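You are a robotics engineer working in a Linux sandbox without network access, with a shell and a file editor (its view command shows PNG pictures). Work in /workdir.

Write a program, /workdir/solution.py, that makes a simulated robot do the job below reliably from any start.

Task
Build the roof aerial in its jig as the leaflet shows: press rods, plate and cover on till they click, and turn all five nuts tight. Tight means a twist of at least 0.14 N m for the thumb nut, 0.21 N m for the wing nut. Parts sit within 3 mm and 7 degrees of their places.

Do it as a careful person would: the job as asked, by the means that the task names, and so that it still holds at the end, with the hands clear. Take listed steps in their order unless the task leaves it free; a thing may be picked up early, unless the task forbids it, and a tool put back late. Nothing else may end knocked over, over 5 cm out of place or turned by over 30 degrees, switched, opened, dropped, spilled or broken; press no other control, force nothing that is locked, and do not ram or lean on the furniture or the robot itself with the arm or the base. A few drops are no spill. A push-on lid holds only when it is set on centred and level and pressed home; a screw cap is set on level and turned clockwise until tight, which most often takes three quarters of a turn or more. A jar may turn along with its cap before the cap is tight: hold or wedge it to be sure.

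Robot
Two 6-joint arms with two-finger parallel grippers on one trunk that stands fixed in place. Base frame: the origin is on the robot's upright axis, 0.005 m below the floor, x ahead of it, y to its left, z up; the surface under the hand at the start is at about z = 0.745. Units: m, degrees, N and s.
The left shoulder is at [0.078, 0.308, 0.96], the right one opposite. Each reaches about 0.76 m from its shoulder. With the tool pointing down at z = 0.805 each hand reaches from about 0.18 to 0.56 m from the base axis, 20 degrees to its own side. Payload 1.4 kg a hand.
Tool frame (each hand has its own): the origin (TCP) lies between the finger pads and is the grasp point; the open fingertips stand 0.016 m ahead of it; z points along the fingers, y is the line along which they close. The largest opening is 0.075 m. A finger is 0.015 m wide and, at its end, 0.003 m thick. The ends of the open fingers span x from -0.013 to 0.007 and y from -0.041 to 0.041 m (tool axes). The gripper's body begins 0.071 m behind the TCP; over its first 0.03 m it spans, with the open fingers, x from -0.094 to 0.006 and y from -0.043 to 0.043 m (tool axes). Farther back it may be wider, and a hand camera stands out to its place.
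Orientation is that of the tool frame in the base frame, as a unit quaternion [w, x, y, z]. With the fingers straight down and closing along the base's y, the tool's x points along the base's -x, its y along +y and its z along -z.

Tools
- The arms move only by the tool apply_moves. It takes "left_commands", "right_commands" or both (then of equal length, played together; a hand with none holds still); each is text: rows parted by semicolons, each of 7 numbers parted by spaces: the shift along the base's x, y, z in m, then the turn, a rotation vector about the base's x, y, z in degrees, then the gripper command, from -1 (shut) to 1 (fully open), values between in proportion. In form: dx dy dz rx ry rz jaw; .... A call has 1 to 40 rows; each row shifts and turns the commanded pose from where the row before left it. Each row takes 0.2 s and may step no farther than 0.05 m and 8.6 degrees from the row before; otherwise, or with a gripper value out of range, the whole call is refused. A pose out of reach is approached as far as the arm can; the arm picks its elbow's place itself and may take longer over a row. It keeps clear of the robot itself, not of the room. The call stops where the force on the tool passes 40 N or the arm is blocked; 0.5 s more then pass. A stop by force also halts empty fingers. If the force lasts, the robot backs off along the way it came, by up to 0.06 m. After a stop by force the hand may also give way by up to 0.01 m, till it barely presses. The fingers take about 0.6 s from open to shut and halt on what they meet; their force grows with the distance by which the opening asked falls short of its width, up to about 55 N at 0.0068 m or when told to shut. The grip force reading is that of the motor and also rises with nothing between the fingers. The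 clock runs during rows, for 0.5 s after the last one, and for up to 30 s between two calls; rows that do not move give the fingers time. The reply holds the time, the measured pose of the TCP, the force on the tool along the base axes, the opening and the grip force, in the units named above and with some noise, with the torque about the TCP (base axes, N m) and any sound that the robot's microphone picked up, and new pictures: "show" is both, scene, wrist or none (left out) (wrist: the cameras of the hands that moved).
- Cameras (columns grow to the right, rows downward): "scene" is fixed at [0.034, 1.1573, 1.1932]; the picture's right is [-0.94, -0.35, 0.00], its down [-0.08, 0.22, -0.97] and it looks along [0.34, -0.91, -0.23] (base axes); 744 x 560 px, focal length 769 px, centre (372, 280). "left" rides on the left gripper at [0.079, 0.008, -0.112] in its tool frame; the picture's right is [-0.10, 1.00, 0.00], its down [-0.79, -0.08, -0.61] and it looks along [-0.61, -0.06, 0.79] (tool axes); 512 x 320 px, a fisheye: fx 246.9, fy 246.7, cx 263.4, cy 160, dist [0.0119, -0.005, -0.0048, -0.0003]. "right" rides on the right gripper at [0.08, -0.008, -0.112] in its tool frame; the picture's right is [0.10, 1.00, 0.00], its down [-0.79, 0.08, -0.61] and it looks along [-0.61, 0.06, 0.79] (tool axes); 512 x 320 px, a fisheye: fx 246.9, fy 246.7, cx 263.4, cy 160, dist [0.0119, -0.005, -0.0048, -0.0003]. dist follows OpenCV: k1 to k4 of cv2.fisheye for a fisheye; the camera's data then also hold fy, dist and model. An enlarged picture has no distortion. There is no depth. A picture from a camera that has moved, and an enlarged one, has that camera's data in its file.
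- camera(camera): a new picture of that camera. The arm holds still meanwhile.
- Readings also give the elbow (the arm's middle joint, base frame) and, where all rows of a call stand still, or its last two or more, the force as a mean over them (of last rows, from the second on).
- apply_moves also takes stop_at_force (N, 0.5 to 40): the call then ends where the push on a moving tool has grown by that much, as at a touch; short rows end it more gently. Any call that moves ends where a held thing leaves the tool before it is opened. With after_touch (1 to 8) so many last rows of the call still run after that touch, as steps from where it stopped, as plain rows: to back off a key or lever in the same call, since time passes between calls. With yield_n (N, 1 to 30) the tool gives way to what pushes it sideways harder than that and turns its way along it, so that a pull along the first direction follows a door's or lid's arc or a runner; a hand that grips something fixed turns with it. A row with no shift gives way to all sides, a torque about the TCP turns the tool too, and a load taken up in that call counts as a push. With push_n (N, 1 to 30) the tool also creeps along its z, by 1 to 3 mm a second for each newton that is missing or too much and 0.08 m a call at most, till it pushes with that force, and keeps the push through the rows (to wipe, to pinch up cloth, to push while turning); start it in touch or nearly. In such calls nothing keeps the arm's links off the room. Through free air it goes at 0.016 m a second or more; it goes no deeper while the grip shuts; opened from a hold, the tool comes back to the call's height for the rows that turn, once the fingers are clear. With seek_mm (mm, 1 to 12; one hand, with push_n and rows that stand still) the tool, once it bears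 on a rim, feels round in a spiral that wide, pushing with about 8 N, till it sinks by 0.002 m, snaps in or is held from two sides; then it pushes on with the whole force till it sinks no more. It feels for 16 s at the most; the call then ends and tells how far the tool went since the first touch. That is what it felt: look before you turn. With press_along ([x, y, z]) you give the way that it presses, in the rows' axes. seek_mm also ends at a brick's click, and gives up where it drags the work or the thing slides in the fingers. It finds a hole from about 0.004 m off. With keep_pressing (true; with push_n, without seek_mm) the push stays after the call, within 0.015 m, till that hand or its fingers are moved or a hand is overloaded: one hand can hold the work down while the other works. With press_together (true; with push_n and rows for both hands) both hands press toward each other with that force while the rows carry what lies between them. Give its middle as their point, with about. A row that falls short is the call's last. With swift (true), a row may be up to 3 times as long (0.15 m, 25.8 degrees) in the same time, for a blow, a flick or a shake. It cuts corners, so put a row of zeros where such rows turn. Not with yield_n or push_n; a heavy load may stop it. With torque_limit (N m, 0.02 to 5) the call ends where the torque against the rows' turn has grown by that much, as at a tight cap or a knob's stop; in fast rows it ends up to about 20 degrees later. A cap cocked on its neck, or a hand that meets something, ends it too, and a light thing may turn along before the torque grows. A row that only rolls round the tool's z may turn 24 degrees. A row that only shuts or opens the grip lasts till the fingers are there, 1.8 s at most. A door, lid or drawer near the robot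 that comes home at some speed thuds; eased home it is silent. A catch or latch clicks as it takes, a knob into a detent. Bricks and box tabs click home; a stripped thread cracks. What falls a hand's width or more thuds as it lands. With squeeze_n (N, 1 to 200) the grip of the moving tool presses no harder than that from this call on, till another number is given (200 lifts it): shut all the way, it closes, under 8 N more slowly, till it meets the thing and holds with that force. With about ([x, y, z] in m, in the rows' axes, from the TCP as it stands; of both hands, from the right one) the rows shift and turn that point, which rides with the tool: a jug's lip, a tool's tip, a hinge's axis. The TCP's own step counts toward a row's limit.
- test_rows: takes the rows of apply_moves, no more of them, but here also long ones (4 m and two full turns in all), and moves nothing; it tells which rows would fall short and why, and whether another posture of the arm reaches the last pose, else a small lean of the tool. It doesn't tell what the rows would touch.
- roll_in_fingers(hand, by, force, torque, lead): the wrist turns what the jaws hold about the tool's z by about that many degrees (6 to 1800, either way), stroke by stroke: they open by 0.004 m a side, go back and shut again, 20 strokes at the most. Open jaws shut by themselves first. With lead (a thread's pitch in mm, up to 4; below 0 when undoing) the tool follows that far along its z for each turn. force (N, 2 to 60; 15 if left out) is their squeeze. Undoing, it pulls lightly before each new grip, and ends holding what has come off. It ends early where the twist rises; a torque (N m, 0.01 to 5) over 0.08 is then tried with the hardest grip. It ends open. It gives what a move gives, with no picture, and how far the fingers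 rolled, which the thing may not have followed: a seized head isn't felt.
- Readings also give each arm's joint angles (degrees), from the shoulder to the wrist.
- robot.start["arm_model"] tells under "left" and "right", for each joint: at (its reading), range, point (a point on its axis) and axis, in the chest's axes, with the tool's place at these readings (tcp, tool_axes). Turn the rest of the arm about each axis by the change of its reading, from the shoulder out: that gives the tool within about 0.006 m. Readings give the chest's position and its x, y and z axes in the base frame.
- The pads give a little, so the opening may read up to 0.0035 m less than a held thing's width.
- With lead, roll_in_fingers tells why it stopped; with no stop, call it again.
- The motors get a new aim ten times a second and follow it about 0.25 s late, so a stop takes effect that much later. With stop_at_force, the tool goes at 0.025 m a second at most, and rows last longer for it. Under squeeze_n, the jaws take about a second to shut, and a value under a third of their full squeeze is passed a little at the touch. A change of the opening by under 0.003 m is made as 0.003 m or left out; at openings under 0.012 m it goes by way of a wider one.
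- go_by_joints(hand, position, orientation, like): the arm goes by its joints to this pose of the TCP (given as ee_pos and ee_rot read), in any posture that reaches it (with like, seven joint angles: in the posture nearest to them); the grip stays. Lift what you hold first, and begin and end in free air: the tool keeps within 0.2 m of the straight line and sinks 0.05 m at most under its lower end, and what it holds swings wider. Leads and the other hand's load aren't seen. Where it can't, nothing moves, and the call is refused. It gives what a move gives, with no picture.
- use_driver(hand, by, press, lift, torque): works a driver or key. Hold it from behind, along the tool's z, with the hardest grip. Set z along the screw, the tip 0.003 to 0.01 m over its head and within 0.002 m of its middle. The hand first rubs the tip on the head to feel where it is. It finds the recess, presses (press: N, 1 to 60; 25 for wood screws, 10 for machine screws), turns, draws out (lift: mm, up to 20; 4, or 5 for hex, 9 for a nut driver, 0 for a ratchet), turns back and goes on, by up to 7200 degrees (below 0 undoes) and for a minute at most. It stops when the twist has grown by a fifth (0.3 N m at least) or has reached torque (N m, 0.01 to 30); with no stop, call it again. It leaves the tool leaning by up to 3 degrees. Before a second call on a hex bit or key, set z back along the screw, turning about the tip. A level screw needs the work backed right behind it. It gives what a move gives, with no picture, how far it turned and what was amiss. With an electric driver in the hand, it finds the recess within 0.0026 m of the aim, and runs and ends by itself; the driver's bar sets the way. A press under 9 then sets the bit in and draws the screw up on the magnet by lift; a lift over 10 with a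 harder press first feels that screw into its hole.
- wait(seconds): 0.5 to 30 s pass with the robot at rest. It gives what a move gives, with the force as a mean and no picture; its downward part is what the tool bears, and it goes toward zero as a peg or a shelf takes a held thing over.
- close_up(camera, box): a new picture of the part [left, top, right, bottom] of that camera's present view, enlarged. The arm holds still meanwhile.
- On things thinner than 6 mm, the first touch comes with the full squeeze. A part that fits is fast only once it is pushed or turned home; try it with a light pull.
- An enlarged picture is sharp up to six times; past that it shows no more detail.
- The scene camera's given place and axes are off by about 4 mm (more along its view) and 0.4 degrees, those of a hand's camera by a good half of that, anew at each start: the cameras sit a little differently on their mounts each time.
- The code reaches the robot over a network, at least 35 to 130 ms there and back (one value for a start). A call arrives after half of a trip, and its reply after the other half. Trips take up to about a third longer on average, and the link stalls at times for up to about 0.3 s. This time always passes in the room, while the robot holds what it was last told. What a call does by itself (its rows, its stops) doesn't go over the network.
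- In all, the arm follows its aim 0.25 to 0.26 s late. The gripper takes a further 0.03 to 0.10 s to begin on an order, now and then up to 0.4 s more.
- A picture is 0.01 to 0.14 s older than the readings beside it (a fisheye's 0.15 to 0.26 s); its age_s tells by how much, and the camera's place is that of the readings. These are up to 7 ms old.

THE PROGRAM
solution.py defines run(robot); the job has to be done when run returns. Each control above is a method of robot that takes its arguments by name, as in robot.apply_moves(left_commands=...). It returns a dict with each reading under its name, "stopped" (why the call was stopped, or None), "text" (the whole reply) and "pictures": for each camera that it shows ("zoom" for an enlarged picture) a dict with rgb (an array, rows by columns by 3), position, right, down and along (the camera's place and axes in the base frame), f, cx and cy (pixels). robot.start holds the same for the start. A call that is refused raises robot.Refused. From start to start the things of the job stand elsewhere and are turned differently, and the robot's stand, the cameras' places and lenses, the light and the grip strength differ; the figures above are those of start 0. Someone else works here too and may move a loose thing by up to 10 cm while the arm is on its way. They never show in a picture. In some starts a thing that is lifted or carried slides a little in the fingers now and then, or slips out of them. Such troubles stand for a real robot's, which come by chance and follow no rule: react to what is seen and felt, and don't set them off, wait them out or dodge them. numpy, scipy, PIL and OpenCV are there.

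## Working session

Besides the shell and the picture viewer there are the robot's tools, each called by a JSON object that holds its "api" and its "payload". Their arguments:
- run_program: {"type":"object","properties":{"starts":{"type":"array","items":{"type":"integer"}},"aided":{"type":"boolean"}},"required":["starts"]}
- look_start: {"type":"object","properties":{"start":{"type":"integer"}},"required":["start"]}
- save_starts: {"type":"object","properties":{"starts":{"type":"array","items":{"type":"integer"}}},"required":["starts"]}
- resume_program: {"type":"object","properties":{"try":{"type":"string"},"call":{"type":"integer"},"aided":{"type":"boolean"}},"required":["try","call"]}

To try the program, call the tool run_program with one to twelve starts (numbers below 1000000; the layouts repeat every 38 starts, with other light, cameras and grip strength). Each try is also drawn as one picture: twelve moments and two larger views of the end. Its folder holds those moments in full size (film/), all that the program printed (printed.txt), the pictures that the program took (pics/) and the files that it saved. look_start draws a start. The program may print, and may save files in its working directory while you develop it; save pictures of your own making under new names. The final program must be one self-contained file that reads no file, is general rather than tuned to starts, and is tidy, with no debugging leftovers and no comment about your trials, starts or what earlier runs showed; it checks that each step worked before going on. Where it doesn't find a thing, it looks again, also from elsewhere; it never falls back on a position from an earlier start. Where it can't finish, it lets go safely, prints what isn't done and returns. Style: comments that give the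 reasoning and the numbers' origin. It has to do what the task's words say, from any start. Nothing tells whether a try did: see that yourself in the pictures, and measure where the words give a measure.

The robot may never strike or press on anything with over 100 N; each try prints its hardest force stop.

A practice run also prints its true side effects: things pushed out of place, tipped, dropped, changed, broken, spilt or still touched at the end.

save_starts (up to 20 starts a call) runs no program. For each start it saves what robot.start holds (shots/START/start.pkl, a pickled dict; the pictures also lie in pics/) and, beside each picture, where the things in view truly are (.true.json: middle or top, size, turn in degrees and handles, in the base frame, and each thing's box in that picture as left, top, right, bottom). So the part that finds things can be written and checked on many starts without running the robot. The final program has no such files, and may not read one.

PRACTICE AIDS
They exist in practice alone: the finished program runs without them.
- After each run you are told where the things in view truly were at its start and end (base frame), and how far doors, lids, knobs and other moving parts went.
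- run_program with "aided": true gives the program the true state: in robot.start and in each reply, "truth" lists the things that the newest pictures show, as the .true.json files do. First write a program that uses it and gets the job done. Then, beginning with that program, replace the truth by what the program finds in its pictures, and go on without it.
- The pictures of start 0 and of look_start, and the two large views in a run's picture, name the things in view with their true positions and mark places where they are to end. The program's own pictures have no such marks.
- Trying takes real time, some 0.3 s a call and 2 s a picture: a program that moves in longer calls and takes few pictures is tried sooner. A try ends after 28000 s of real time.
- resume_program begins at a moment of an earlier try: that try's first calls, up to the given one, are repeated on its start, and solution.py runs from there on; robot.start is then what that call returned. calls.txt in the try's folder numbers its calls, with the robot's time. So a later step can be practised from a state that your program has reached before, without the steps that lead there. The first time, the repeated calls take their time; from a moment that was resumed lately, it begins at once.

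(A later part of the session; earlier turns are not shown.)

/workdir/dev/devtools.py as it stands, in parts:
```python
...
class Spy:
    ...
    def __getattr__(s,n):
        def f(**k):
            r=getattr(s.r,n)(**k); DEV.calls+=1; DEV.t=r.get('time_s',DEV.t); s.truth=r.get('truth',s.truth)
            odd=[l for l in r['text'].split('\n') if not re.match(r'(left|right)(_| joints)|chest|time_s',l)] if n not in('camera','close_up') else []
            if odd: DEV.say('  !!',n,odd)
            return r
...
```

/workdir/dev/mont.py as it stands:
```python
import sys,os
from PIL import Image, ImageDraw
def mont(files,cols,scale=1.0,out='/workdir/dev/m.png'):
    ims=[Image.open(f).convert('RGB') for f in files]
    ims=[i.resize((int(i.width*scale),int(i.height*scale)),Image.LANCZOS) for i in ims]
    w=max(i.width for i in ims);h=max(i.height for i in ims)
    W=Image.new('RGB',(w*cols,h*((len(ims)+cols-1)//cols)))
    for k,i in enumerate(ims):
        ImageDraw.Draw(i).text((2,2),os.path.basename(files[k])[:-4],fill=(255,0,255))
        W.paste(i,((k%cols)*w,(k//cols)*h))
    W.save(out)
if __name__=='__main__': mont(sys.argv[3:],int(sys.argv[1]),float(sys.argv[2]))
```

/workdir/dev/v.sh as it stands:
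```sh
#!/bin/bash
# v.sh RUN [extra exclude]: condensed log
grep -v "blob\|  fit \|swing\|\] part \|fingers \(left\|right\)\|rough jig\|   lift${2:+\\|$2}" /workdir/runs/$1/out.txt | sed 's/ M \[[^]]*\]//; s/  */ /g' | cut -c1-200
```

View /workdir/runs/031_start5/film.png

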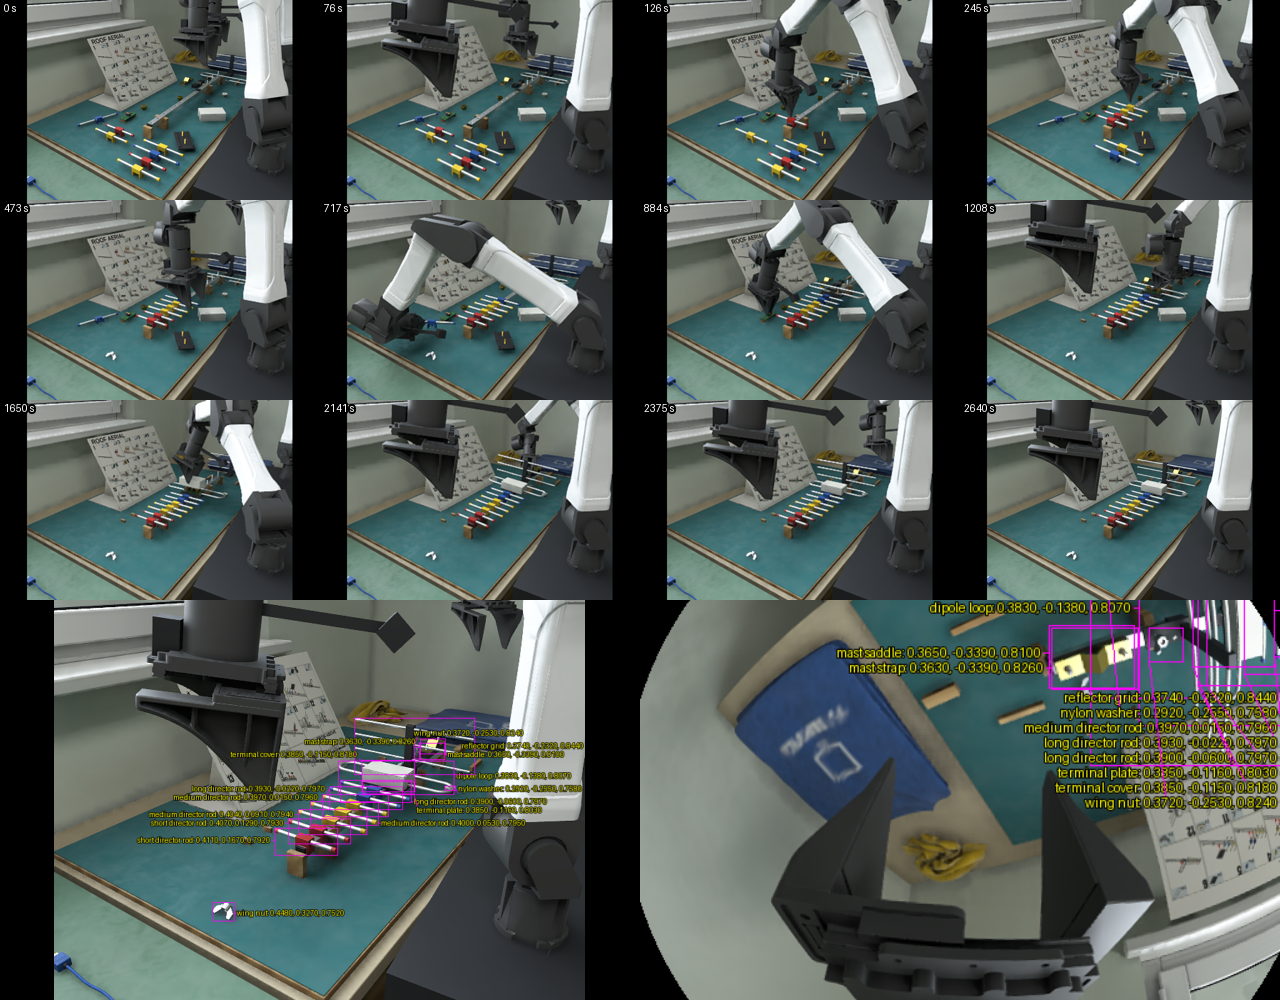

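```bash
cd /workdir/dev; ./v.sh 031_start5 "settle\|seen\|stroke\| nut \[\|down \[\|twist [0-9][0-9]\| gap [0-9.]* [0-9]" | sed 's/ gap [0-9.]*$//' | cut -c1-150 | awk '/STEP 10/{p=1} p{print}' | sed 's/ [0-9]*s w/ w/'
```

```text
[836 w1270] STEP 10 thumb nut
[836 w1270] plan thumb nut 1.03 right final [ 113.3 -118.6 0. ] -> [21. -4.1 65. ] up 0 0 w 22.4 tip [0. 0. 8.5] lean 0 0
[836 w1270] plan thumb nut 1.58 left final [134.8 147.4 -0. ] -> [21. -4.1 65. ] up 0 0 w 22.34 tip [ 0.9 -0.5 8.7] lean 20 20
[851 w1307] sink 6 [ 0.3 0.1 5.9 -0. -0. -0.1] F [-1.3, 0.5, 1.0]
[854 w1313] end [-0.1 -0. 5.7 -0. -0.6 -0.1]
[922 w1746] !! apply_moves ['stopped in row 3 (right hand): the torque grew by the amount asked; the commanded pose is now the measured one']
[923 w1750] twist 8 4.61 [-1.7 0.9 -1. ] [-2.6, -2.1, 2.8] Mz 0.31 19.5
[924 w1754] twist 8 4.6 [-0.1 0.3 -0.2] [-2.9, -2.2, 2.1] Mz 0.37 19.5
[927 w1767] tight [ 0.2 -0.1 0.8 0.1 0.2 -150.3]
[927 w1767] STEP 11 thumb nut
[927 w1767] plan thumb nut 1.51 left final [134.8 147.4 -0. ] -> [-21. -4.1 65. ] up 0 0 w 22.34 tip [ 0.9 -0.5 8.7] lean 20 20
[949 w1803] sink 6 [ 2.1 0.3 11. -0. -0.1 -0.7] F [2.4, -3.2, 4.8]
[958 w1819] sink 6 [ 2.1 -0. 10.4 0. -0.1 -0.8] F [-0.9, 0.5, 4.7]
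[967 w1846] sink 6 [ 2.1 0.6 12.1 0.2 0.1 -0.6] F [0.8, -1.5, 4.7]
[976 w1863] sink 6 [ 3.5 -0.2 11.2 -0.2 -0.2 -0.6] F [1.5, -2.7, 4.5]
[985 w1884] sink 6 [ 2.2 1.2 11.5 0.1 -0. -0.6] F [-1.5, 1.6, 4.0]
[994 w1901] sink 6 [ 1.3 -0.2 11.2 0.2 0.1 -0.4] F [1.6, -1.8, 5.6]
[1003 w1927] sink 6 [ 1.2 2.2 10.8 0.2 0.1 -0.6] F [0.5, -1.6, 3.7]
[1012 w1948] sink 6 [-1.2 0.8 6.1 0.3 0.3 -0.4] F [-0.8, 1.7, 1.2]
[1015 w1952] end [-1.4 0.7 6.7 0.3 0.2 -0.5]
[1085 w2225] !! apply_moves ['stopped in row 3 (right hand): the torque grew by the amount asked; the commanded pose is now the measured one']
[1086 w2230] twist 8 6.09 [-0.9 0. -0.4] [-2.4, -2.6, 1.1] Mz 0.24 19.8
[1087 w2234] twist 8 5.61 [-0.3 -0.1 -0.6] [-1.7, -1.6, 1.4] Mz 0.29 19.8
[1088 w2238] twist 8 5.23 [-0.3 0.8 -0.1] [-2.8, -3.8, 2.3] Mz 0.26 19.8
[1089 w2242] twist 8 4.74 [-0.1 -0.1 0.1] [-1.7, -3.1, 1.2] Mz 0.39 19.8
[1092 w2246] tight [ 0.1 -0.3 0.5 0. -0.1 -38.3]
[1092 w2246] STEP 12 cover
[1092 w2246] plan cover 1.99 left final [-112.2 61.2 -0. ] -> [ 0. -4.1 53. ] up 0 0 w 52.56 tip [ 1.1 1.4 12.2] lean 13 13
[1120 w2284] sink 17 [ 0.3 5.6 14.4 0.6 0.4 -0.5] F [0.7, 0.0, -0.2]
[1121 w2289] sink 1 [ 4.4 2. 5. -0.2 -0.2 -0.3] F [0.3, 1.0, 3.8]
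[1130 w2303] sink 17 [ 1.4 4.6 13.8 0.6 0.3 -0.4] F [1.9, -1.8, -0.3]
[1131 w2308] sink 1 [ 3.7 1.8 5.4 0. -0.3 -0.4] F [-0.8, 1.0, 4.5]
[1140 w2322] sink 17 [ 1.6 3.9 14.3 0.5 0.2 -0.4] F [-2.0, 1.8, -0.2]
[1141 w2326] sink 1 [ 3.8 1.6 5.5 -0. -0.3 -0.5] F [-0.6, 0.3, 4.2]
[1150 w2340] sink 17 [ 1.7 5.9 12.2 0.9 0.6 -0.5] F [-2.0, 2.9, -0.3]
[1151 w2345] sink 1 [ 5.8 1.2 6.3 -0.1 -0.3 -0.5] F [1.3, -0.7, 5.2]
[1160 w2360] sink 17 [ 2.5 5.6 14.9 0.5 0.3 -0.7] F [-0.3, 2.5, -1.3]
[1161 w2364] sink 1 [ 3.1 1.8 5.9 -0.1 -0.2 -0.7] F [-1.5, 1.4, 4.5]
[1170 w2380] sink 17 [ 0.4 4.1 9.6 0.9 0.6 -0.6] F [1.5, -1.8, -0.1]
[1171 w2387] sink 1 [ 1.6 1.7 6.1 0.3 0.1 -0.6] F [-1.5, 1.1, 0.6]
[1180 w2401] sink 17 [ 1.4 6.2 14. 1. 0.5 -0.6] F [-2.0, 2.2, -0.2]
[1181 w2407] sink 1 [ 4.7 2.9 5.3 0. -0.3 -0.7] F [-1.4, 2.1, 4.8]
[1190 w2421] sink 17 [ 0.2 4.2 14.4 0.8 0.4 -0.6] F [1.8, -2.3, -0.1]
[1191 w2425] sink 1 [ 2.9 2.4 5.9 0.1 -0.3 -0.6] F [-1.0, 0.6, 5.7]
[1200 w2440] sink 17 [ 2.4 4.3 13.1 0.8 0.5 -0.6] F [-0.8, 1.5, -1.0]
[1201 w2445] sink 1 [ 5.2 2.1 6.4 0.2 -0.1 -0.7] F [1.5, -2.7, 4.5]
[1210 w2459] sink 17 [ 1.9 5.9 13. 0.7 0.4 -0.5] F [-0.5, 0.0, -0.1]
[1211 w2464] sink 1 [ 3.8 2.3 6.2 -0.1 -0. -0.7] F [2.2, -3.0, 5.8]
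[1220 w2478] sink 17 [ 1.9 4.2 13.4 0.8 0.4 -0.7] F [0.2, -1.0, 0.8]
[1221 w2483] sink 1 [ 3.8 0.8 4.7 0.1 -0. -0.8] F [1.9, -2.7, 5.3]
[1230 w2497] sink 17 [ 5.1 4.4 15.1 0.6 0.1 -0.7] F [0.6, -1.3, -0.7]
[1231 w2502] sink 1 [ 5.6 2. 6.1 0. -0.3 -0.8] F [1.6, -2.8, 4.5]
[1232 w2505] MISHAP it doesn't go on
[1241 w2520] plan cover 1.55 left final [ 58.6 383.2 -0. ] -> [ 0. -4.1 53. ] up 0 0 w 50.0 tip [ 0. 2.7 12.5] lean 20 20
[1261 w2552] sink 17 [ 0.6 4.1 14. 0.8 0.3 -0.7] F [-0.7, 2.4, -0.3]
[1262 w2556] sink 1 [ 2.2 1.1 5.1 0.2 -0.2 -0.5] F [0.8, -0.8, 5.0]
[1271 w2570] sink 17 [ 0.7 6. 11.8 1. 0.6 -0.5] F [-2.7, 2.9, -0.1]
[1272 w2574] sink 1 [ 2.8 1.4 4.8 0.2 -0.2 -0.5] F [-1.8, 2.2, 2.2]
[1281 w2588] sink 17 [ 1.6 2.7 15. 0.5 0.2 -0.4] F [-0.1, 0.3, -0.6]
[1282 w2593] sink 1 [ 3.2 1. 5.1 -0.1 -0.1 -0.6] F [1.0, -1.2, 1.9]
[1291 w2606] sink 17 [ 1.5 5.7 14.3 0.8 0.8 -0.5] F [-2.2, 3.2, -1.5]
[1292 w2611] sink 1 [ 4.2 1.7 4.5 -0.1 -0.3 -0.6] F [-1.8, 3.3, 1.2]
[1301 w2625] sink 17 [ 0.6 4.5 14.2 0.6 0.4 -0.4] F [-0.7, 2.0, -0.1]
[1302 w2629] sink 1 [ 3.1 1.1 5.8 -0.1 -0.2 -0.5] F [1.8, -2.3, 4.8]
[1311 w2642] sink 17 [ 0.2 3. 14.1 0.8 0.4 -0.5] F [-2.2, 4.1, -0.9]
[1312 w2646] sink 1 [ 3.1 -0.6 5.4 -0.1 -0.3 -0.6] F [1.5, -1.3, 4.3]
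[1321 w2660] sink 17 [-1. 4.6 11.6 1. 0.6 -0.8] F [-1.3, 3.4, -0.6]
[1322 w2664] sink 1 [ 2. 0.7 4.4 0.1 -0.2 -0.8] F [-3.5, 4.1, 0.3]
[1331 w2679] sink 17 [ 0.2 2.8 16.1 0.7 0.3 -0.7] F [-1.6, 2.0, -0.1]
[1332 w2683] sink 1 [ 1.8 0.4 5.3 0.1 -0.3 -0.5] F [2.1, -1.3, 4.6]
[1341 w2697] sink 17 [ 2.9 0.3 16.3 0.3 -0. -0.6] F [0.1, -0.8, 0.4]
[1342 w2702] sink 1 [ 2.7 0.3 4.6 0.2 -0.1 -0.5] F [0.5, -0.3, 4.4]
[1351 w2717] sink 17 [-0.4 3.7 14.3 0.7 0.5 -0.7] F [1.9, -1.6, -0.7]
[1352 w2721] sink 1 [ 2.8 0.6 5.6 0.1 -0.2 -0.6] F [-0.1, -2.8, 4.9]
[1361 w2734] sink 17 [ 0.4 1.8 15.6 0.7 0.3 -0.7] F [1.9, -2.6, 0.4]
[1362 w2738] sink 1 [ 2. -1.3 5.9 0.1 -0.3 -0.7] F [0.4, -2.4, 5.2]
[1371 w2751] sink 17 [ 2.1 2.1 12.6 0.7 0.4 -0.7] F [1.9, -1.6, -0.7]
[1372 w2755] sink 1 [ 5.6 0.1 5. -0. -0.3 -0.6] F [-1.7, 3.0, 2.7]
[1373 w2759] MISHAP it doesn't go on
[1382 w2773] plan cover 1.55 left final [115.5 343. -0.1] -> [ 0. -4.1 53. ] up 0 0 w 50.0 tip [ 0. 2.7 12.5] lean 20 20
[1402 w2801] sink 17 [ 0.4 5. 12.2 0.9 0.4 -0.6] F [-2.3, 3.4, -0.6]
[1403 w2804] sink 1 [ 2.8 0.6 4.7 0.1 -0.3 -0.8] F [1.3, -2.2, 5.0]
[1412 w2818] sink 17 [ 1.5 1. 16.6 0.2 0.1 -0.9] F [0.4, 0.6, 0.5]
[1413 w2822] sink 1 [ 1.7 0.6 3. -0.1 0.1 -0.6] F [0.6, -2.7, 1.7]
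[1416 w2826] end [ 4.3 -0.3 3.1 0. 3. -0.7]
[1416 w2826] MISHAP it sits askew
[1416 w2826] plan cover 1.06 right final [ 4.3 -4.4 54.1] -> [ 0. -4.1 53. ] up 3 0 w 50.0 tip [ 0. 0. 12.] lean 3 0
[1433 w2858] sink 17 [ 0.4 -0. 17.3 -0. -0.1 0.1] F [-1.2, 0.2, -0.3]
[1434 w2863] sink 1 [ 0.2 -0.2 5.5 -0.1 -0. 0.1] F [1.4, 1.8, 2.1]
[1441 w2875] sink 17 [-0.1 -0.8 17. -0.2 0. 0.2] F [-0.3, -0.8, 0.1]
[1442 w2879] sink 1 [ 0.7 -0.5 5.5 0. -0.1 0.1] F [1.5, 0.7, 5.6]
[1451 w2893] sink 17 [ 1.3 0.7 17.3 0.1 -0.2 0.1] F [1.9, 0.4, 0.3]
[1452 w2898] sink 1 [ 0.4 0.1 1.8 -0. -0. 0.1] F [1.3, 0.9, 1.5]
[1455 w2902] end [-0.4 0.2 1.7 0. -0.1 0.1]
[1465 w2920] !! apply_moves ['heard: snap']
[1465 w2920] pressed 19 ['snap'] [-0.3 0.1 -3.8] [-0.5, -0.4, 15.1]
[1469 w2927] end [ -0.3 -0.5 0.8 0.5 0.5 179.8]
[1469 w2927] DONE cover [0.5 0.8 0.5]
[1469 w2927] STEP 13 reflector
[1469 w2927] plan saddle 1.14 right final [ 78.9 -214.3 0. ] -> [ 0. -228.1 48. ] up 0 0 w 24.0 tip [-16. 0. 3.] lean 0 0
[1469 w2927] plan strap 1.06 right final [ 140.9 -214.1 10.1] -> [ 0. -228.1 62. ] up 1 0 w 24.0 tip [0. 0. 5.] lean 1 0
[1469 w2927] plan reflector 1.67 right final [ 0. -420.9 3.1] -> [ 0. -119.9 36.5] up 0 0 w 27.8 tip [3.3 0. 9.5] lean 10 10
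[1486 w2978] sink 14 [ 0.7 -1.1 17.8 -0.4 0. -0. ] F [0.2, 0.1, 0.7]
[1495 w3003] sink 14 [ 0.3 -0.8 12.5 -0.2 -0. 0.1] F [0.5, 1.1, 0.4]
[1496 w3007] sink 1 [ 0.1 -0.4 1.5 -0.2 0.1 0.1] F [-0.6, -0.5, 1.2]
[1499 w3014] end [-0.3 -0.7 0.6 0.1 0.1 0.1]
[1499 w3014] DONE reflector [0.7 0.6 0.2]
[1499 w3014] STEP 14 washer
[1499 w3014] plan washer 2.29 right final [ -79.7 -154.6 8.5] -> [ 0. -142.1 52. ] up 0 0 w 23.2 tip [0. 0. 0.8] lean 0 0
[1499 w3014] Traceback (most recent call last):
 File "solution.py", line 2357, in run
 try: b.take_step(STEPS[k:])
 ~~~~~~~~~~~^^^^^^^^^^^
 File "solution.py", line 2256, in take_step
 return self.do_step(step)
 ~~~~~~~~~~~~^^^^^^
 File "solution.py", line 2219, in do_step
 thing, seat = self.fetch(step)
 ~~~~~~~~~~^^^^^^
 File "solution.py", line 2205, in fetch
 self.pick(thing, move)
 ~~~~~~~~~^^^^^^^^^^^^^
 File "solution.py", line 1834, in pick
 self.travel(arm, before @ back)
 ~~~~~~~~~~~^^^^^^^^^^^^^^^^^^^^
 File "solution.py", line 1344, in travel
 ~~~~~~~~~~^^^^^^^^^^^^^^^^^^^^^^^^^^^^^^^^^^^^^^^^^^
 raise GiveUp("no clear way for the arm")
<run_path>.GiveUp: no clear way for the arm

[1499 w3014] STEP 15 wing nut
[1499 w3014] plan wing nut 1.32 right final [ 64.5 -139.6 0.1] -> [ 0. -142.1 62. ] up 0 0 w 32.6 tip [ 0. 0.7 10.1] lean 10 10
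[1499 w3015] plan wing nut 6.41 right via [-151.5 -257.8 6.7] -> [ 65. -407.5 6.7] up 88 88 w 32.6 tip [ 0. 1.7 15. ] lean 32 32
[1499 w3015] plan wing nut 1.14 right final [ -75. -364.6 4.8] -> [ 0. -142.1 62. ] up 11 0 w 32.6 tip [ 0. 0. 10.] lean 11 0
[1501 w3018] MISHAP it has moved
[1681 w3180] plan wing nut 1.37 right final [ 64.5 -140.1 0.1] -> [ 0. -142.1 62. ] up 0 0 w 32.6 tip [ 0. 0.7 10.1] lean 10 10
[1681 w3184] plan wing nut 7.93 right via [-151.5 -257.8 6.7] -> [ 65. -407.5 6.7] up 88 88 w 34.0 tip [-0.5 0.7 16.1] lean 27 27
[1699 w3212] sink 6 [-0.7 0.2 11.3 0.1 -0.1 0. ] F [0.5, -0.1, 4.4]
[1708 w3229] sink 6 [ 0.1 0.1 7.1 -0. -0.2 0. ] F [0.4, -0.3, 4.2]
[1711 w3238] end [-0.6 0.4 7.9 0. 0. 0.4]
[1718 w3259] Traceback (most recent call last):
 File "solution.py", line 2357, in run
 try: b.take_step(STEPS[k:])
 ~~~~~~~~~~~^^^^^^^^^^^
 File "solution.py", line 2256, in take_step
 return self.do_step(step)
 ~~~~~~~~~~~~^^^^^^
 File "solution.py", line 2230, in do_step
 self.screw(thing, step.seat)
 ~~~~~~~~~~^^^^^^^^^^^^^^^^^^
 File "solution.py", line 2141, in screw
 ~~~~~~~~~~~~~^^^^^^^^^^^^^^^^^^^^^
 File "solution.py", line 2084, in take_nut
 self.travel(arm, tool(HOVER - 6))
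 ~~~~~~~~~~~^^^^^^^^^^^^^^^^^^^^^^
 File "solution.py", line 1344, in travel
 ~~~~~~~~~~^^^^^^^^^^^^^^^^^^^^^^^^^^^^^^^^^^^^^^^^^^
 raise GiveUp("no clear way for the arm")
<run_path>.GiveUp: no clear way for the arm

[1718 w3259] STEP 16 saddle
[1718 w3259] plan saddle 1.14 right final [ 78.9 -214.3 0. ] -> [ 0. -228.1 48. ] up 0 0 w 24.0 tip [-16. 0. 3.] lean 0 0
[1735 w3285] sink 23 [-0.9 -0.5 22.4 -0.2 0.2 -0.1] F [-1.7, 0.1, 0.5]
[1736 w3289] sink 1 [-0.5 -0.6 0.9 -0.2 0.1 -0.3] F [-0.2, 0.0, 0.3]
[1739 w3293] end [-0.7 -0.1 1.3 0.4 -0.2 -0.1]
[1739 w3293] DONE saddle [0.8 1.3 0.5]
[1739 w3293] STEP 17 strap
[1739 w3293] plan strap 1.06 right final [ 141. -214.2 10.3] -> [ 0. -228.1 62. ] up 1 0 w 24.0 tip [0. 0. 5.] lean 1 0
[1758 w3325] sink 9 [-1. 0.1 9. 0.1 0. 0.1] F [0.2, -0.2, -0.1]
[1759 w3328] sink 1 [-0.6 -0.2 1. -0. 0.1 0.1] F [1.6, -0.9, 0.5]
[1762 w3333] end [-0.6 -0.6 1.4 0.6 -0.2 -0.2]
[1762 w3333] DONE strap [0.9 1.4 0.7]
[1762 w3333] STEP 18 wing nut
[1762 w3333] plan wing nut 1.3 right final [ -0.4 -141.9 60.1] -> [ 0. -194.1 71. ] up 0 0 w 13.4 tip [-0.6 0. 2.6] lean 10 10
[1762 w3337] plan wing nut 7.64 right via [-151.4 -258. 6.7] -> [ 79.7 -249.8 6.7] up 88 88 w 33.86 tip [ 0.1 2.5 14.1] lean 23 23
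[1779 w3439] sink 6 [-2.5 43.3 14.4 8.3 1.7 -0.1] F [0.4, 16.5, -5.7]
[1788 w3509] sink 6 [-0.3 42.8 11.9 7.4 1.4 -0.3] F [1.9, 16.1, -5.8]
[1797 w3579] sink 6 [-0.3 43.1 13.8 8. 1.4 -0.8] F [1.8, 18.1, -6.1]
[1806 w3649] sink 6 [ 0.2 43.1 14.4 7.9 1.6 -0.9] F [-0.7, 17.7, -5.0]
[1815 w3721] sink 6 [-0.1 42.8 14.4 7.6 1.2 -0.7] F [1.2, 17.0, -5.0]
[1824 w3792] sink 6 [-1.1 42.8 14.3 8. 1.7 -1. ] F [-0.7, 17.2, -4.6]
[1833 w3862] sink 6 [ 0.4 42.8 14.9 7.8 1.2 -0.8] F [0.5, 19.4, -6.5]
[1842 w3929] sink 6 [-0.6 42.7 13.8 7.9 1.4 -0.8] F [0.4, 16.7, -6.3]
[1851 w3997] sink 6 [ 0.8 42.5 14.1 7.8 1.6 -0.8] F [-0.3, 17.6, -4.6]
[1860 w4065] sink 6 [ 1.3 42.2 14.3 7.5 1.2 -0.7] F [1.5, 16.3, -5.3]
[1869 w4134] sink 6 [ 1. 41.4 14.8 7.6 1.4 -0.6] F [1.6, 17.8, -5.2]
[1878 w4207] sink 6 [ 3.1 41.8 14.8 7.6 1.5 -0.7] F [1.0, 18.0, -6.0]
[1879 w4213] MISHAP it doesn't go on
[1880 w4226] !! apply_moves ['stops so far: 1, the hardest at 40 N', 'stopped in row 7 (right hand): the force on the tool passed its limit at 4
[1881 w4232] !! go_by_joints ['stops so far: 1, the hardest at 40 N']
[1882 w4244] !! apply_moves ['stops so far: 1, the hardest at 40 N']
[1884 w4265] !! apply_moves ['stops so far: 2, the hardest at 41 N', 'stopped in row 15 (right hand): the force on the tool passed its limit at 
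[1885 w4282] !! apply_moves ['stops so far: 3, the hardest at 41 N', 'stopped in row 13 (right hand): the force on the tool passed its limit at 
[1886 w4300] !! apply_moves ['stops so far: 4, the hardest at 41 N', 'stopped in row 14 (right hand): the force on the tool passed its limit at 
[1887 w4318] !! apply_moves ['stops so far: 5, the hardest at 42 N', 'stopped in row 16 (right hand): the force on the tool passed its limit at 
[1888 w4322] !! apply_moves ['stops so far: 5, the hardest at 42 N']
[1889 w4328] !! apply_moves ['stops so far: 5, the hardest at 42 N']
[1890 w4329] MISHAP it has moved
[1891 w4330] !! go_by_joints ['stops so far: 5, the hardest at 42 N']
[1892 w4331] !! apply_moves ['stops so far: 5, the hardest at 42 N']
[1898 w4336] !! apply_moves ['stops so far: 5, the hardest at 42 N']
[1904 w4342] !! apply_moves ['stops so far: 5, the hardest at 42 N']
[1910 w4347] !! apply_moves ['stops so far: 5, the hardest at 42 N']
[1917 w4354] !! apply_moves ['stops so far: 5, the hardest at 42 N']
[1925 w4361] !! apply_moves ['stops so far: 5, the hardest at 42 N']
[1931 w4367] !! apply_moves ['stops so far: 5, the hardest at 42 N']
[1937 w4373] !! apply_moves ['stops so far: 5, the hardest at 42 N']
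[1945 w4381] !! apply_moves ['stops so far: 5, the hardest at 42 N']
[1946 w4383] !! apply_moves ['stops so far: 5, the hardest at 42 N']
[1952 w4388] !! apply_moves ['stops so far: 5, the hardest at 42 N']
[1970 w4406] !! apply_moves ['stops so far: 5, the hardest at 42 N']
[1981 w4417] !! apply_moves ['stops so far: 5, the hardest at 42 N']
[1988 w4424] !! apply_moves ['stops so far: 5, the hardest at 42 N']
[1992 w4427] !! apply_moves ['stops so far: 5, the hardest at 42 N']
[1996 w4431] !! apply_moves ['stops so far: 5, the hardest at 42 N']
[1997 w4432] !! apply_moves ['stops so far: 5, the hardest at 42 N']
[2003 w4438] !! apply_moves ['stops so far: 5, the hardest at 42 N']
[2008 w4442] !! apply_moves ['stops so far: 5, the hardest at 42 N']
[2014 w4448] !! apply_moves ['stops so far: 5, the hardest at 42 N']
[2021 w4456] !! apply_moves ['stops so far: 5, the hardest at 42 N']
[2033 w4470] !! apply_moves ['stops so far: 5, the hardest at 42 N']
[2039 w4477] !! apply_moves ['stops so far: 5, the hardest at 42 N']
[2047 w4486] !! apply_moves ['stops so far: 5, the hardest at 42 N']
[2054 w4492] !! apply_moves ['stops so far: 5, the hardest at 42 N']
[2059 w4498] !! apply_moves ['stops so far: 5, the hardest at 42 N']
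[2072 w4515] !! apply_moves ['stops so far: 5, the hardest at 42 N']
[2077 w4522] !! apply_moves ['stops so far: 5, the hardest at 42 N']
[2084 w4531] !! apply_moves ['stops so far: 5, the hardest at 42 N']
[2085 w4534] !! apply_moves ['stops so far: 5, the hardest at 42 N']
[2092 w4541] !! apply_moves ['stops so far: 5, the hardest at 42 N']
[2099 w4548] !! apply_moves ['stops so far: 5, the hardest at 42 N']
[2112 w4560] !! apply_moves ['stops so far: 5, the hardest at 42 N']
[2118 w4566] !! apply_moves ['stops so far: 5, the hardest at 42 N']
[2126 w4573] !! apply_moves ['stops so far: 5, the hardest at 42 N']
[2131 w4578] !! apply_moves ['stops so far: 5, the hardest at 42 N']
[2142 w4588] !! apply_moves ['stops so far: 5, the hardest at 42 N']
[2148 w4594] !! apply_moves ['stops so far: 5, the hardest at 42 N']
[2152 w4597] !! apply_moves ['stops so far: 5, the hardest at 42 N']
[2156 w4600] !! apply_moves ['stops so far: 5, the hardest at 42 N']
[2160 w4604] !! apply_moves ['stops so far: 5, the hardest at 42 N']
[2163 w4610] plan wing nut 8.06 right via [-151.4 -257.8 6.7] -> [ 75. -257.5 6.7] up 88 88 w 29.42 tip [ 2.3 0. 12.9] lean 24 24
[2164 w4614] !! apply_moves ['stops so far: 5, the hardest at 42 N']
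[2165 w4615] !! apply_moves ['stops so far: 5, the hardest at 42 N']
[2167 w4617] !! apply_moves ['stops so far: 5, the hardest at 42 N']
[2168 w4618] !! apply_moves ['stops so far: 5, the hardest at 42 N']
[2169 w4619] !! apply_moves ['stops so far: 5, the hardest at 42 N']
[2170 w4621] !! apply_moves ['stops so far: 5, the hardest at 42 N']
[2172 w4627] !! apply_moves ['stops so far: 5, the hardest at 42 N']
[2174 w4629] !! apply_moves ['stops so far: 5, the hardest at 42 N']
[2175 w4630] !! apply_moves ['stops so far: 5, the hardest at 42 N']
[2176 w4631] !! apply_moves ['stops so far: 5, the hardest at 42 N']
[2177 w4631] !! apply_moves ['stops so far: 5, the hardest at 42 N']
[2178 w4633] !! apply_moves ['stops so far: 5, the hardest at 42 N']
[2179 w4634] MISHAP it has moved
[2180 w4636] !! apply_moves ['stops so far: 5, the hardest at 42 N']
[2187 w4642] !! apply_moves ['stops so far: 5, the hardest at 42 N']
[2194 w4648] !! apply_moves ['stops so far: 5, the hardest at 42 N']
[2201 w4654] !! apply_moves ['stops so far: 5, the hardest at 42 N']
[2208 w4660] !! apply_moves ['stops so far: 5, the hardest at 42 N']
[2216 w4667] !! apply_moves ['stops so far: 5, the hardest at 42 N']
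[2223 w4674] !! apply_moves ['stops so far: 5, the hardest at 42 N']
[2228 w4679] !! apply_moves ['stops so far: 5, the hardest at 42 N']
[2234 w4686] !! apply_moves ['stops so far: 5, the hardest at 42 N']
[2235 w4688] !! apply_moves ['stops so far: 5, the hardest at 42 N']
[2242 w4695] !! apply_moves ['stops so far: 5, the hardest at 42 N']
[2259 w4711] !! apply_moves ['stops so far: 5, the hardest at 42 N']
[2271 w4724] !! apply_moves ['stops so far: 5, the hardest at 42 N']
[2277 w4729] !! apply_moves ['stops so far: 5, the hardest at 42 N']
[2281 w4733] !! apply_moves ['stops so far: 5, the hardest at 42 N']
[2285 w4737] !! apply_moves ['stops so far: 5, the hardest at 42 N']
[2286 w4738] !! apply_moves ['stops so far: 5, the hardest at 42 N']
[2293 w4745] !! apply_moves ['stops so far: 5, the hardest at 42 N']
[2298 w4750] !! apply_moves ['stops so far: 5, the hardest at 42 N']
[2304 w4756] !! apply_moves ['stops so far: 5, the hardest at 42 N']
[2312 w4765] !! apply_moves ['stops so far: 5, the hardest at 42 N']
[2322 w4777] !! apply_moves ['stops so far: 5, the hardest at 42 N']
[2327 w4784] !! apply_moves ['stops so far: 5, the hardest at 42 N']
[2336 w4795] !! apply_moves ['stops so far: 5, the hardest at 42 N']
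[2343 w4802] !! apply_moves ['stops so far: 5, the hardest at 42 N']
[2348 w4809] !! apply_moves ['stops so far: 5, the hardest at 42 N']
[2362 w4826] !! apply_moves ['stops so far: 5, the hardest at 42 N']
[2367 w4833] !! apply_moves ['stops so far: 5, the hardest at 42 N']
[2374 w4842] !! apply_moves ['stops so far: 5, the hardest at 42 N']
[2375 w4845] !! apply_moves ['stops so far: 5, the hardest at 42 N']
[2383 w4854] !! apply_moves ['stops so far: 5, the hardest at 42 N']
[2390 w4861] !! apply_moves ['stops so far: 5, the hardest at 42 N']
[2403 w4876] !! apply_moves ['stops so far: 5, the hardest at 42 N']
[2409 w4882] !! apply_moves ['stops so far: 5, the hardest at 42 N']
[2419 w4893] !! apply_moves ['stops so far: 5, the hardest at 42 N']
[2424 w4898] !! apply_moves ['stops so far: 5, the hardest at 42 N']
[2434 w4909] !! apply_moves ['stops so far: 5, the hardest at 42 N']
[2440 w4916] !! apply_moves ['stops so far: 5, the hardest at 42 N']
[2444 w4920] !! apply_moves ['stops so far: 5, the hardest at 42 N']
[2448 w4924] !! apply_moves ['stops so far: 5, the hardest at 42 N']
[2452 w4928] !! apply_moves ['stops so far: 5, the hardest at 42 N']
[2455 w4930] Traceback (most recent call last):
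 File "solution.py", line 2357, in run
 try: b.take_step(STEPS[k:])
 ~~~~~~~~~~~^^^^^^^^^^^
 File "solution.py", line 2254, in take_step
 raise GiveUp(f"the {step.kind} isn't to be found")
<run_path>.GiveUp: the wing nut isn't to be found

[2456 w4932] !! apply_moves ['stops so far: 5, the hardest at 42 N']
```

View /workdir/runs/031_start1/film.png

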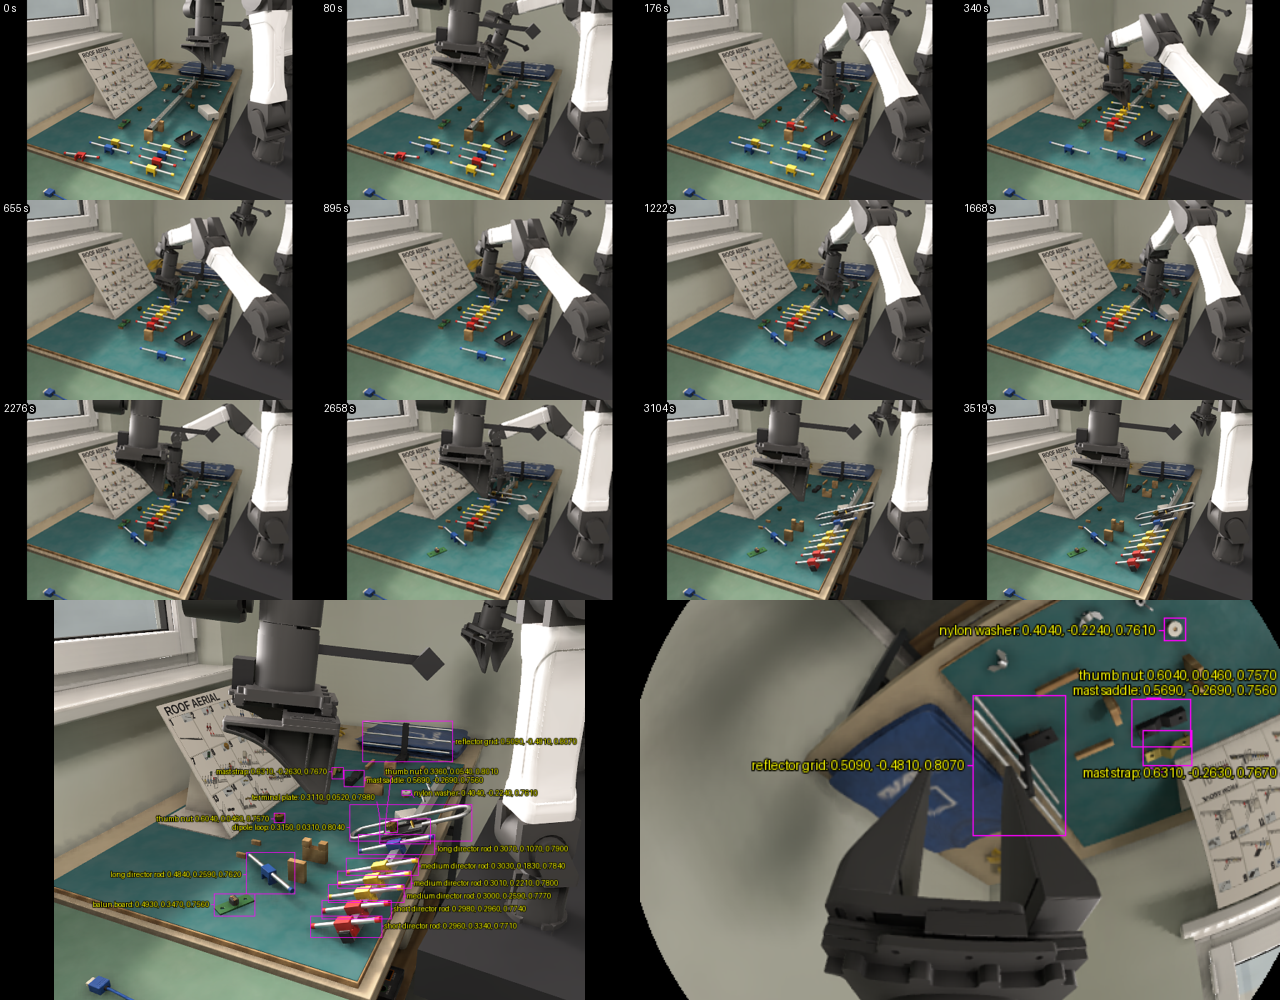

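```bash
cd /workdir/dev; sed -i "s/|chest|time_s'/|chest|time_s|stops so far'/" devtools.py; ./v.sh 031_start1 "stops so far" | grep "STEP\|DONE\|MISHAP\|pressed" | sed 's/ [0-9]*s w/ w/' | cut -c1-80 | head -44; grep -v "stops so far\|blob" ../runs/031_start1/out.txt | awk '/STEP 5/{p=1} p&&/plan long rod/{q=1} q{print}' | head -42 | sed 's/ M \[[^]]*\]//; s/  */ /g' | cut -c1-170
```

```text
[72 w129] STEP 0 short rod
[118 w212] pressed 16 ['snap'] [ 1.3 -0.4 -4.5] [1.4, -0.1, 12.0]
[122 w219] DONE short rod [1.3 1.1 0.2]
[122 w219] STEP 1 short rod
[176 w314] pressed 22 ['snap'] [-0.3 0.8 -6. ] [0.2, 0.3, 17.3]
[180 w322] DONE short rod [0.7 1.4 0.1]
[180 w322] STEP 2 medium rod
[211 w377] pressed 25 ['snap'] [ 1.1 -0.3 -7.2] [0.3, 0.6, 20.2]
[215 w383] DONE medium rod [0.6 1.5 0.3]
[215 w383] STEP 3 medium rod
[250 w439] pressed 16 ['snap'] [-0.5 -1.5 -5.6] [2.3, -1.5, 16.8]
[254 w447] DONE medium rod [0.6 1.6 0.2]
[254 w447] STEP 4 medium rod
[302 w527] pressed 22 ['snap'] [ 0.4 0.1 -8.1] [1.5, -1.7, 19.5]
[306 w533] DONE medium rod [0.9 0.3 0.5]
[306 w533] STEP 5 long rod
 try: b.take_step(STEPS[k:])
[333 w579] STEP 6 long rod
[505 w898] MISHAP it doesn't go on
[639 w1122] MISHAP it doesn't go on
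[771 w1350] MISHAP it doesn't go on
[906 w1573] MISHAP it doesn't go on
[1041 w1785] MISHAP it doesn't go on
[1173 w1994] MISHAP it doesn't go on
[1313 w2210] MISHAP it doesn't go on
[1444 w2389] MISHAP it doesn't go on
[1584 w2588] MISHAP it doesn't go on
[1716 w2754] MISHAP it doesn't go on
[1849 w2960] MISHAP it sits askew
[1887 w3028] pressed 19 ['snap'] [-4. -3. -9.] [0.2, 0.0, 15.7]
[1891 w3036] DONE long rod [1. 0.2 0.9]
[1891 w3036] STEP 7 plate
[1998 w3219] pressed 25 ['snap'] [-1.6 -1.2 -3. ] [-1.8, 0.5, 20.9]
[2002 w3227] DONE plate [1.2 1.3 0.4]
[2002 w3227] STEP 8 dipole
[2035 w3284] DONE dipole [0.2 1. 0.5]
[2035 w3284] STEP 9 balun
[2160 w3539] MISHAP it doesn't go on
[2187 w3567] MISHAP the fingers missed it
 try: b.take_step(STEPS[k:])
[2187 w3567] STEP 10 thumb nut
[2236 w3696] MISHAP the fingers missed the nut
[2242 w3709] MISHAP the fingers missed the nut
[2311 w3934] MISHAP the fingers missed the nut
[380 473s w686] plan long rod 1.48 left final [-83.7 379.9 0. ] -> [ 0. 51.6 36. ] up 1 0 w 16.0 tip [-0. -1. 14.6] lean 11 10
[380 473s w686] plan long rod 1.35 left final [ 86. 417.1 0. ] -> [ 0. 51.6 36. ] up 1 0 w 16.0 tip [-0. -1. 14.6] lean 10 10
[380 473s w687] swing right 0
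[381 476s w688] swing left 0
[383 478s w691] fit 162 l long rod sc 0.75 len 258 d [-1.4 -0.9 -0.9] [-0.2 0.5 0. ] sur 3.59
[384 480s w692] settle 0 [1.5 0.4 2.2]
[387 484s w694] settle 2 [ 1. -0.1 0.6]
[388 484s w695] gap 14.8 16.0 56.2
[388 484s w695] lift (array([0., 0., 3.]), array([ 0., 0., 41.])) -0.57
[390 486s w698] fit 163 l long rod held sc 0.78 len 190 d [ 0. 0.3 -0.7] [-0.3 0.1 0.3] sur 0.9
[390 486s w698] swing left 5
[392 491s w703] fit 164 l jig sc 0.48 len 229 d [ 3.3 -0.4 2.3] [ 0. -0. -0.1] sur 7.45
[392 491s w703] fit 165 l long rod held sc 0.79 len 194 d [ 0.1 -0.1 -0.1] [-0.1 -0.1 -0.2] sur 0.71
[394 492s w705] fit 166 l jig sc 0.49 len 200 d [2.4 0.1 2.2] [-0. -0. 0.] sur 9.5
[394 492s w705] fit 167 l long rod held sc 0.77 len 190 d [ 0. -0. -0.] [-0.1 0. -0.1] sur 0.27
[394 492s w705] seen [-0.4 -1. 17.9 0. -0. -0.1] F [-4.2, 2.2, 0.1] gap 14.8
[399 497s w711] settle 4 [ 4. -3. 4.9]
[400 500s w715] sink 7 [ 3.5 -0.4 10.5 -0.1 -0.2 0.1] F [2.4, -1.0, 5.5] gap 14.8
[403 502s w719] fit 168 l jig sc 0.49 len 194 d [ 0.8 -0.8 1.1] [ 0. -0.1 -0. ] sur 3.29
[403 502s w719] fit 169 l long rod held sc 0.77 len 191 d [ 0. -0. -0.] [-0.2 -0. -0. ] sur 0.21
[403 502s w719] seen [ 1.6 -0.3 14.6 0.1 0. 0. ] F [2.2, -1.4, 0.1] gap 14.8
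[408 507s w724] settle 4 [ 2.2 -1. 1.3]
[409 509s w728] sink 7 [ 0.9 -0.5 6.8 0.2 0.2 -0.2] F [-1.2, 1.0, -0.4] gap 14.8
[410 510s w732] sink 1 [ 1.6 -0.9 5.8 -0.2 -0. -0.1] F [-2.1, 0.5, 3.0] gap 14.8
[413 513s w736] fit 170 l jig sc 0.51 len 202 d [ 1.7 -0.1 1.3] [ 0. -0. -0.1] sur 4.75
[413 513s w736] fit 171 l long rod held sc 0.77 len 193 d [ 0. -0. -0.] [-0.1 -0. -0. ] sur 0.19
[413 513s w736] seen [ 2.4 -3.3 18.7 -0.5 -0.4 0.1] F [1.3, -0.5, 0.5] gap 14.8
[418 518s w742] settle 4 [ 0.8 -1. -1.6]
[419 520s w745] sink 7 [ 2.4 -0.4 7.1 0.1 0.2 0.3] F [1.6, -2.5, 0.4] gap 14.8
[420 521s w749] sink 1 [ 1.4 -1.7 5.9 -0.2 -0.1 0.2] F [-2.4, 0.7, 3.7] gap 14.8
[423 524s w752] fit 172 l jig sc 0.49 len 199 d [ 2.2 -0.5 1.9] [-0. -0. -0.] sur 6.96
[423 524s w753] fit 173 l long rod held sc 0.76 len 188 d [ 0. 0. -0.] [-0.1 0. -0. ] sur 0.2
[423 524s w753] seen [-0.2 -0.7 15.7 -0.1 -0. -0.1] F [-2.4, 2.0, -0.8] gap 14.8
[428 529s w758] settle 4 [ 1.4 -0.6 0.7]
[429 531s w762] sink 7 [ 1.5 -1.1 6.2 0. 0.2 -0.1] F [0.3, -0.6, 0.5] gap 14.8
[430 532s w766] sink 1 [ 1.6 -0.5 5.5 -0.1 0.1 -0.1] F [1.7, -0.9, 4.1] gap 14.8
[433 534s w770] fit 174 l jig sc 0.49 len 197 d [ 1. -0. 1.] [ 0. -0.1 -0.1] sur 3.17
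[433 534s w770] fit 175 l long rod held sc 0.76 len 192 d [-0. -0. 0.] [ 0. 0.1 -0. ] sur 0.13
[433 534s w770] seen [-0.9 0.4 11.5 0.3 0.4 -0.1] F [-2.6, 1.6, -1.5] gap 14.8
[438 540s w777] settle 4 [ 2.4 -1.6 0.9]
[439 542s w781] sink 7 [ 1.1 -0.1 6.4 0.2 0. -0.1] F [-2.1, 3.2, -0.2] gap 14.8
[440 543s w785] sink 1 [ 2.6 -0.6 5.8 -0.1 -0.2 -0. ] F [1.1, -1.4, 5.6] gap 14.8
```

```bash
cd /workdir/dev; grep -v "stops so far\|blob" ../runs/031_start1/out.txt | awk '/^\[28[0-9] /{p=1} p{print} /STEP 6/{exit}' | grep -v "File\|\^\^\|^   [a-z ]" | sed 's/ M \[[^]]*\]//; s/  */ /g; s/ [0-9]*s w[0-9]*//' | cut -c1-150 | tail -50; R=../runs/031_start1; python mont.py 3 0.9 $R/f0392_164* $R/f0394_166* $R/f0423_172*
```

```text
[288] sink 7 [ 1. -0.7 6.8 0.1 0.2 0.1] F [-4.1, 1.7, 0.1] gap 14.8
[289] sink 1 [ 2.1 -1. 0.4 0.2 -0. 0.2] F [-0.9, -0.8, 0.8] gap 14.8
[290] lift (array([0., 0., 3.]), array([ 0., 0., 41.])) -0.69
[292] fit 137 l jig sc 0.81 len 179 d [ 1.2 -1.5 0.6] [ 0. -0.1 -0.1] sur 4.1
[292] fit 138 l medium rod sc 0.78 len 244 d [0.5 0.4 0.7] [ 0.2 0.1 -0.1] sur 2.68
[292] fit 139 l medium rod sc 0.79 len 256 d [-1.6 -0.6 1.9] [ 0. -0.4 0.2] sur 1.79
[292] end [ 0.6 -1.1 1.7 0.3 -0.6 0.4]
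[292] swing left 0
[294] fit 140 l jig sc 0.79 len 189 d [-0.9 0.6 -1. ] [-0. -0. 0.] sur 3.34
[294] fit 141 l medium rod sc 0.81 len 260 d [-1. 1.4 -0. ] [ 0.2 -0.1 0.4] sur 5.4
[294] fit 142 l medium rod sc 0.79 len 252 d [-0.9 0.7 -0. ] [-0.1 0.2 0.2] sur 3.39
[295] settle 0 [ 0.4 -0.6 -0.2]
[302] !! apply_moves ['heard: snap']
[302] pressed 22 ['snap'] [ 0.4 0.1 -8.1] [1.5, -1.7, 19.5]
[304] lift (array([0., 0., 3.]), array([ 0., 0., 41.])) -0.57
[306] fit 143 l jig sc 0.82 len 173 d [ 0.4 -0.1 0.2] [ 0. -0. -0.] sur 1.17
[306] fit 144 l medium rod sc 0.81 len 240 d [ 0.2 -0.2 -0. ] [0.3 0.1 0.2] sur 1.23
[306] fit 145 l medium rod sc 0.78 len 290 d [-0.1 -0.1 -1.1] [-0.2 0.5 0. ] sur 0.49
[306] end [ 0.1 -0.9 0.3 0. -0.2 0.5]
[306] DONE medium rod [0.9 0.3 0.5]
[306] STEP 5 long rod
[306] plan thumb nut NONE [-64.6 -19.8 0. -0.2 -0.3 2.4]
[306] plan thumb nut 2.12 right via [-64.6 -19.8 0. ] -> [ -75. -248. 0.] up 0 0 w 22.34 tip [0. 0. 8.5] lean 0 0
[306] swing left 0
[307] swing right 0
[309] fit 146 r thumb nut sc 0.74 len 139 d [0.7 1.8 0.5] [-0. 0.3 -1.6] sur 1.69
[310] settle 0 [ 0. -0.1 0.2]
[311] settle 0 [-0.5 -0.2 -0.3]
[312] gap 20.7 22.34 56.3
[312] lift (array([0., 0., 3.]), array([ 0., 0., 41.])) -0.57
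[314] fit 147 r thumb nut held sc 0.65 len 86 d [0.6 1.1 0.3] [-0.5 1.2 -0.1] sur 1.47
[314] swing right 1
[316] fit 148 r thumb nut held sc 0.66 len 86 d [ 0.1 -0.2 -0.4] [ 0.3 -0.6 -0.1] sur 0.72
[320] settle 1 [-0.1 -0.7 1.6]
[323] fit 149 r thumb nut sc 0.73 len 138 d [ 0.2 -1.5 0.9] [-0.1 0.1 1.6] sur 1.17
[323] plan thumb nut 1.1 right final [ -74.8 -249.4 0. ] -> [-21. -4.1 65. ] up 0 0 w 22.34 tip [0. 0. 8.5] lean 0 0
[323] plan wing nut NONE [ 79.6 -40.1 6.8 -77.8 -49.8 51.3]
[323] plan wing nut 4.14 right via [ 79.6 -40.1 6.8] -> [-145. -398. 2.3] up 88 20 w 32.6 tip [ 0. 1.7 13. ] lean 28 40
[323] swing right 5
[325] fit 150 r wing nut sc 0.73 len 170 d [ 0.5 0.2 -0.5] [-0.3 -0.7 0.7] sur 1.34
[328] settle 2 [-0.7 -0.4 2.4]
[330] settle 1 [-0.9 0.2 0.1]
[331] gap 31.6 32.6 55.7
[331] lift (array([0., 0., 3.]), array([ 0., 0., 41.])) -0.57
[333] fit 151 r wing nut held sc 0.76 len 130 d [-3.1 1.3 0.1] [0.3 0.5 1.6] sur 2.81
[333] swing right None
[333] Traceback (most recent call last):
<run_path>.GiveUp: no clear way for the arm

[333] STEP 6 long rod
```

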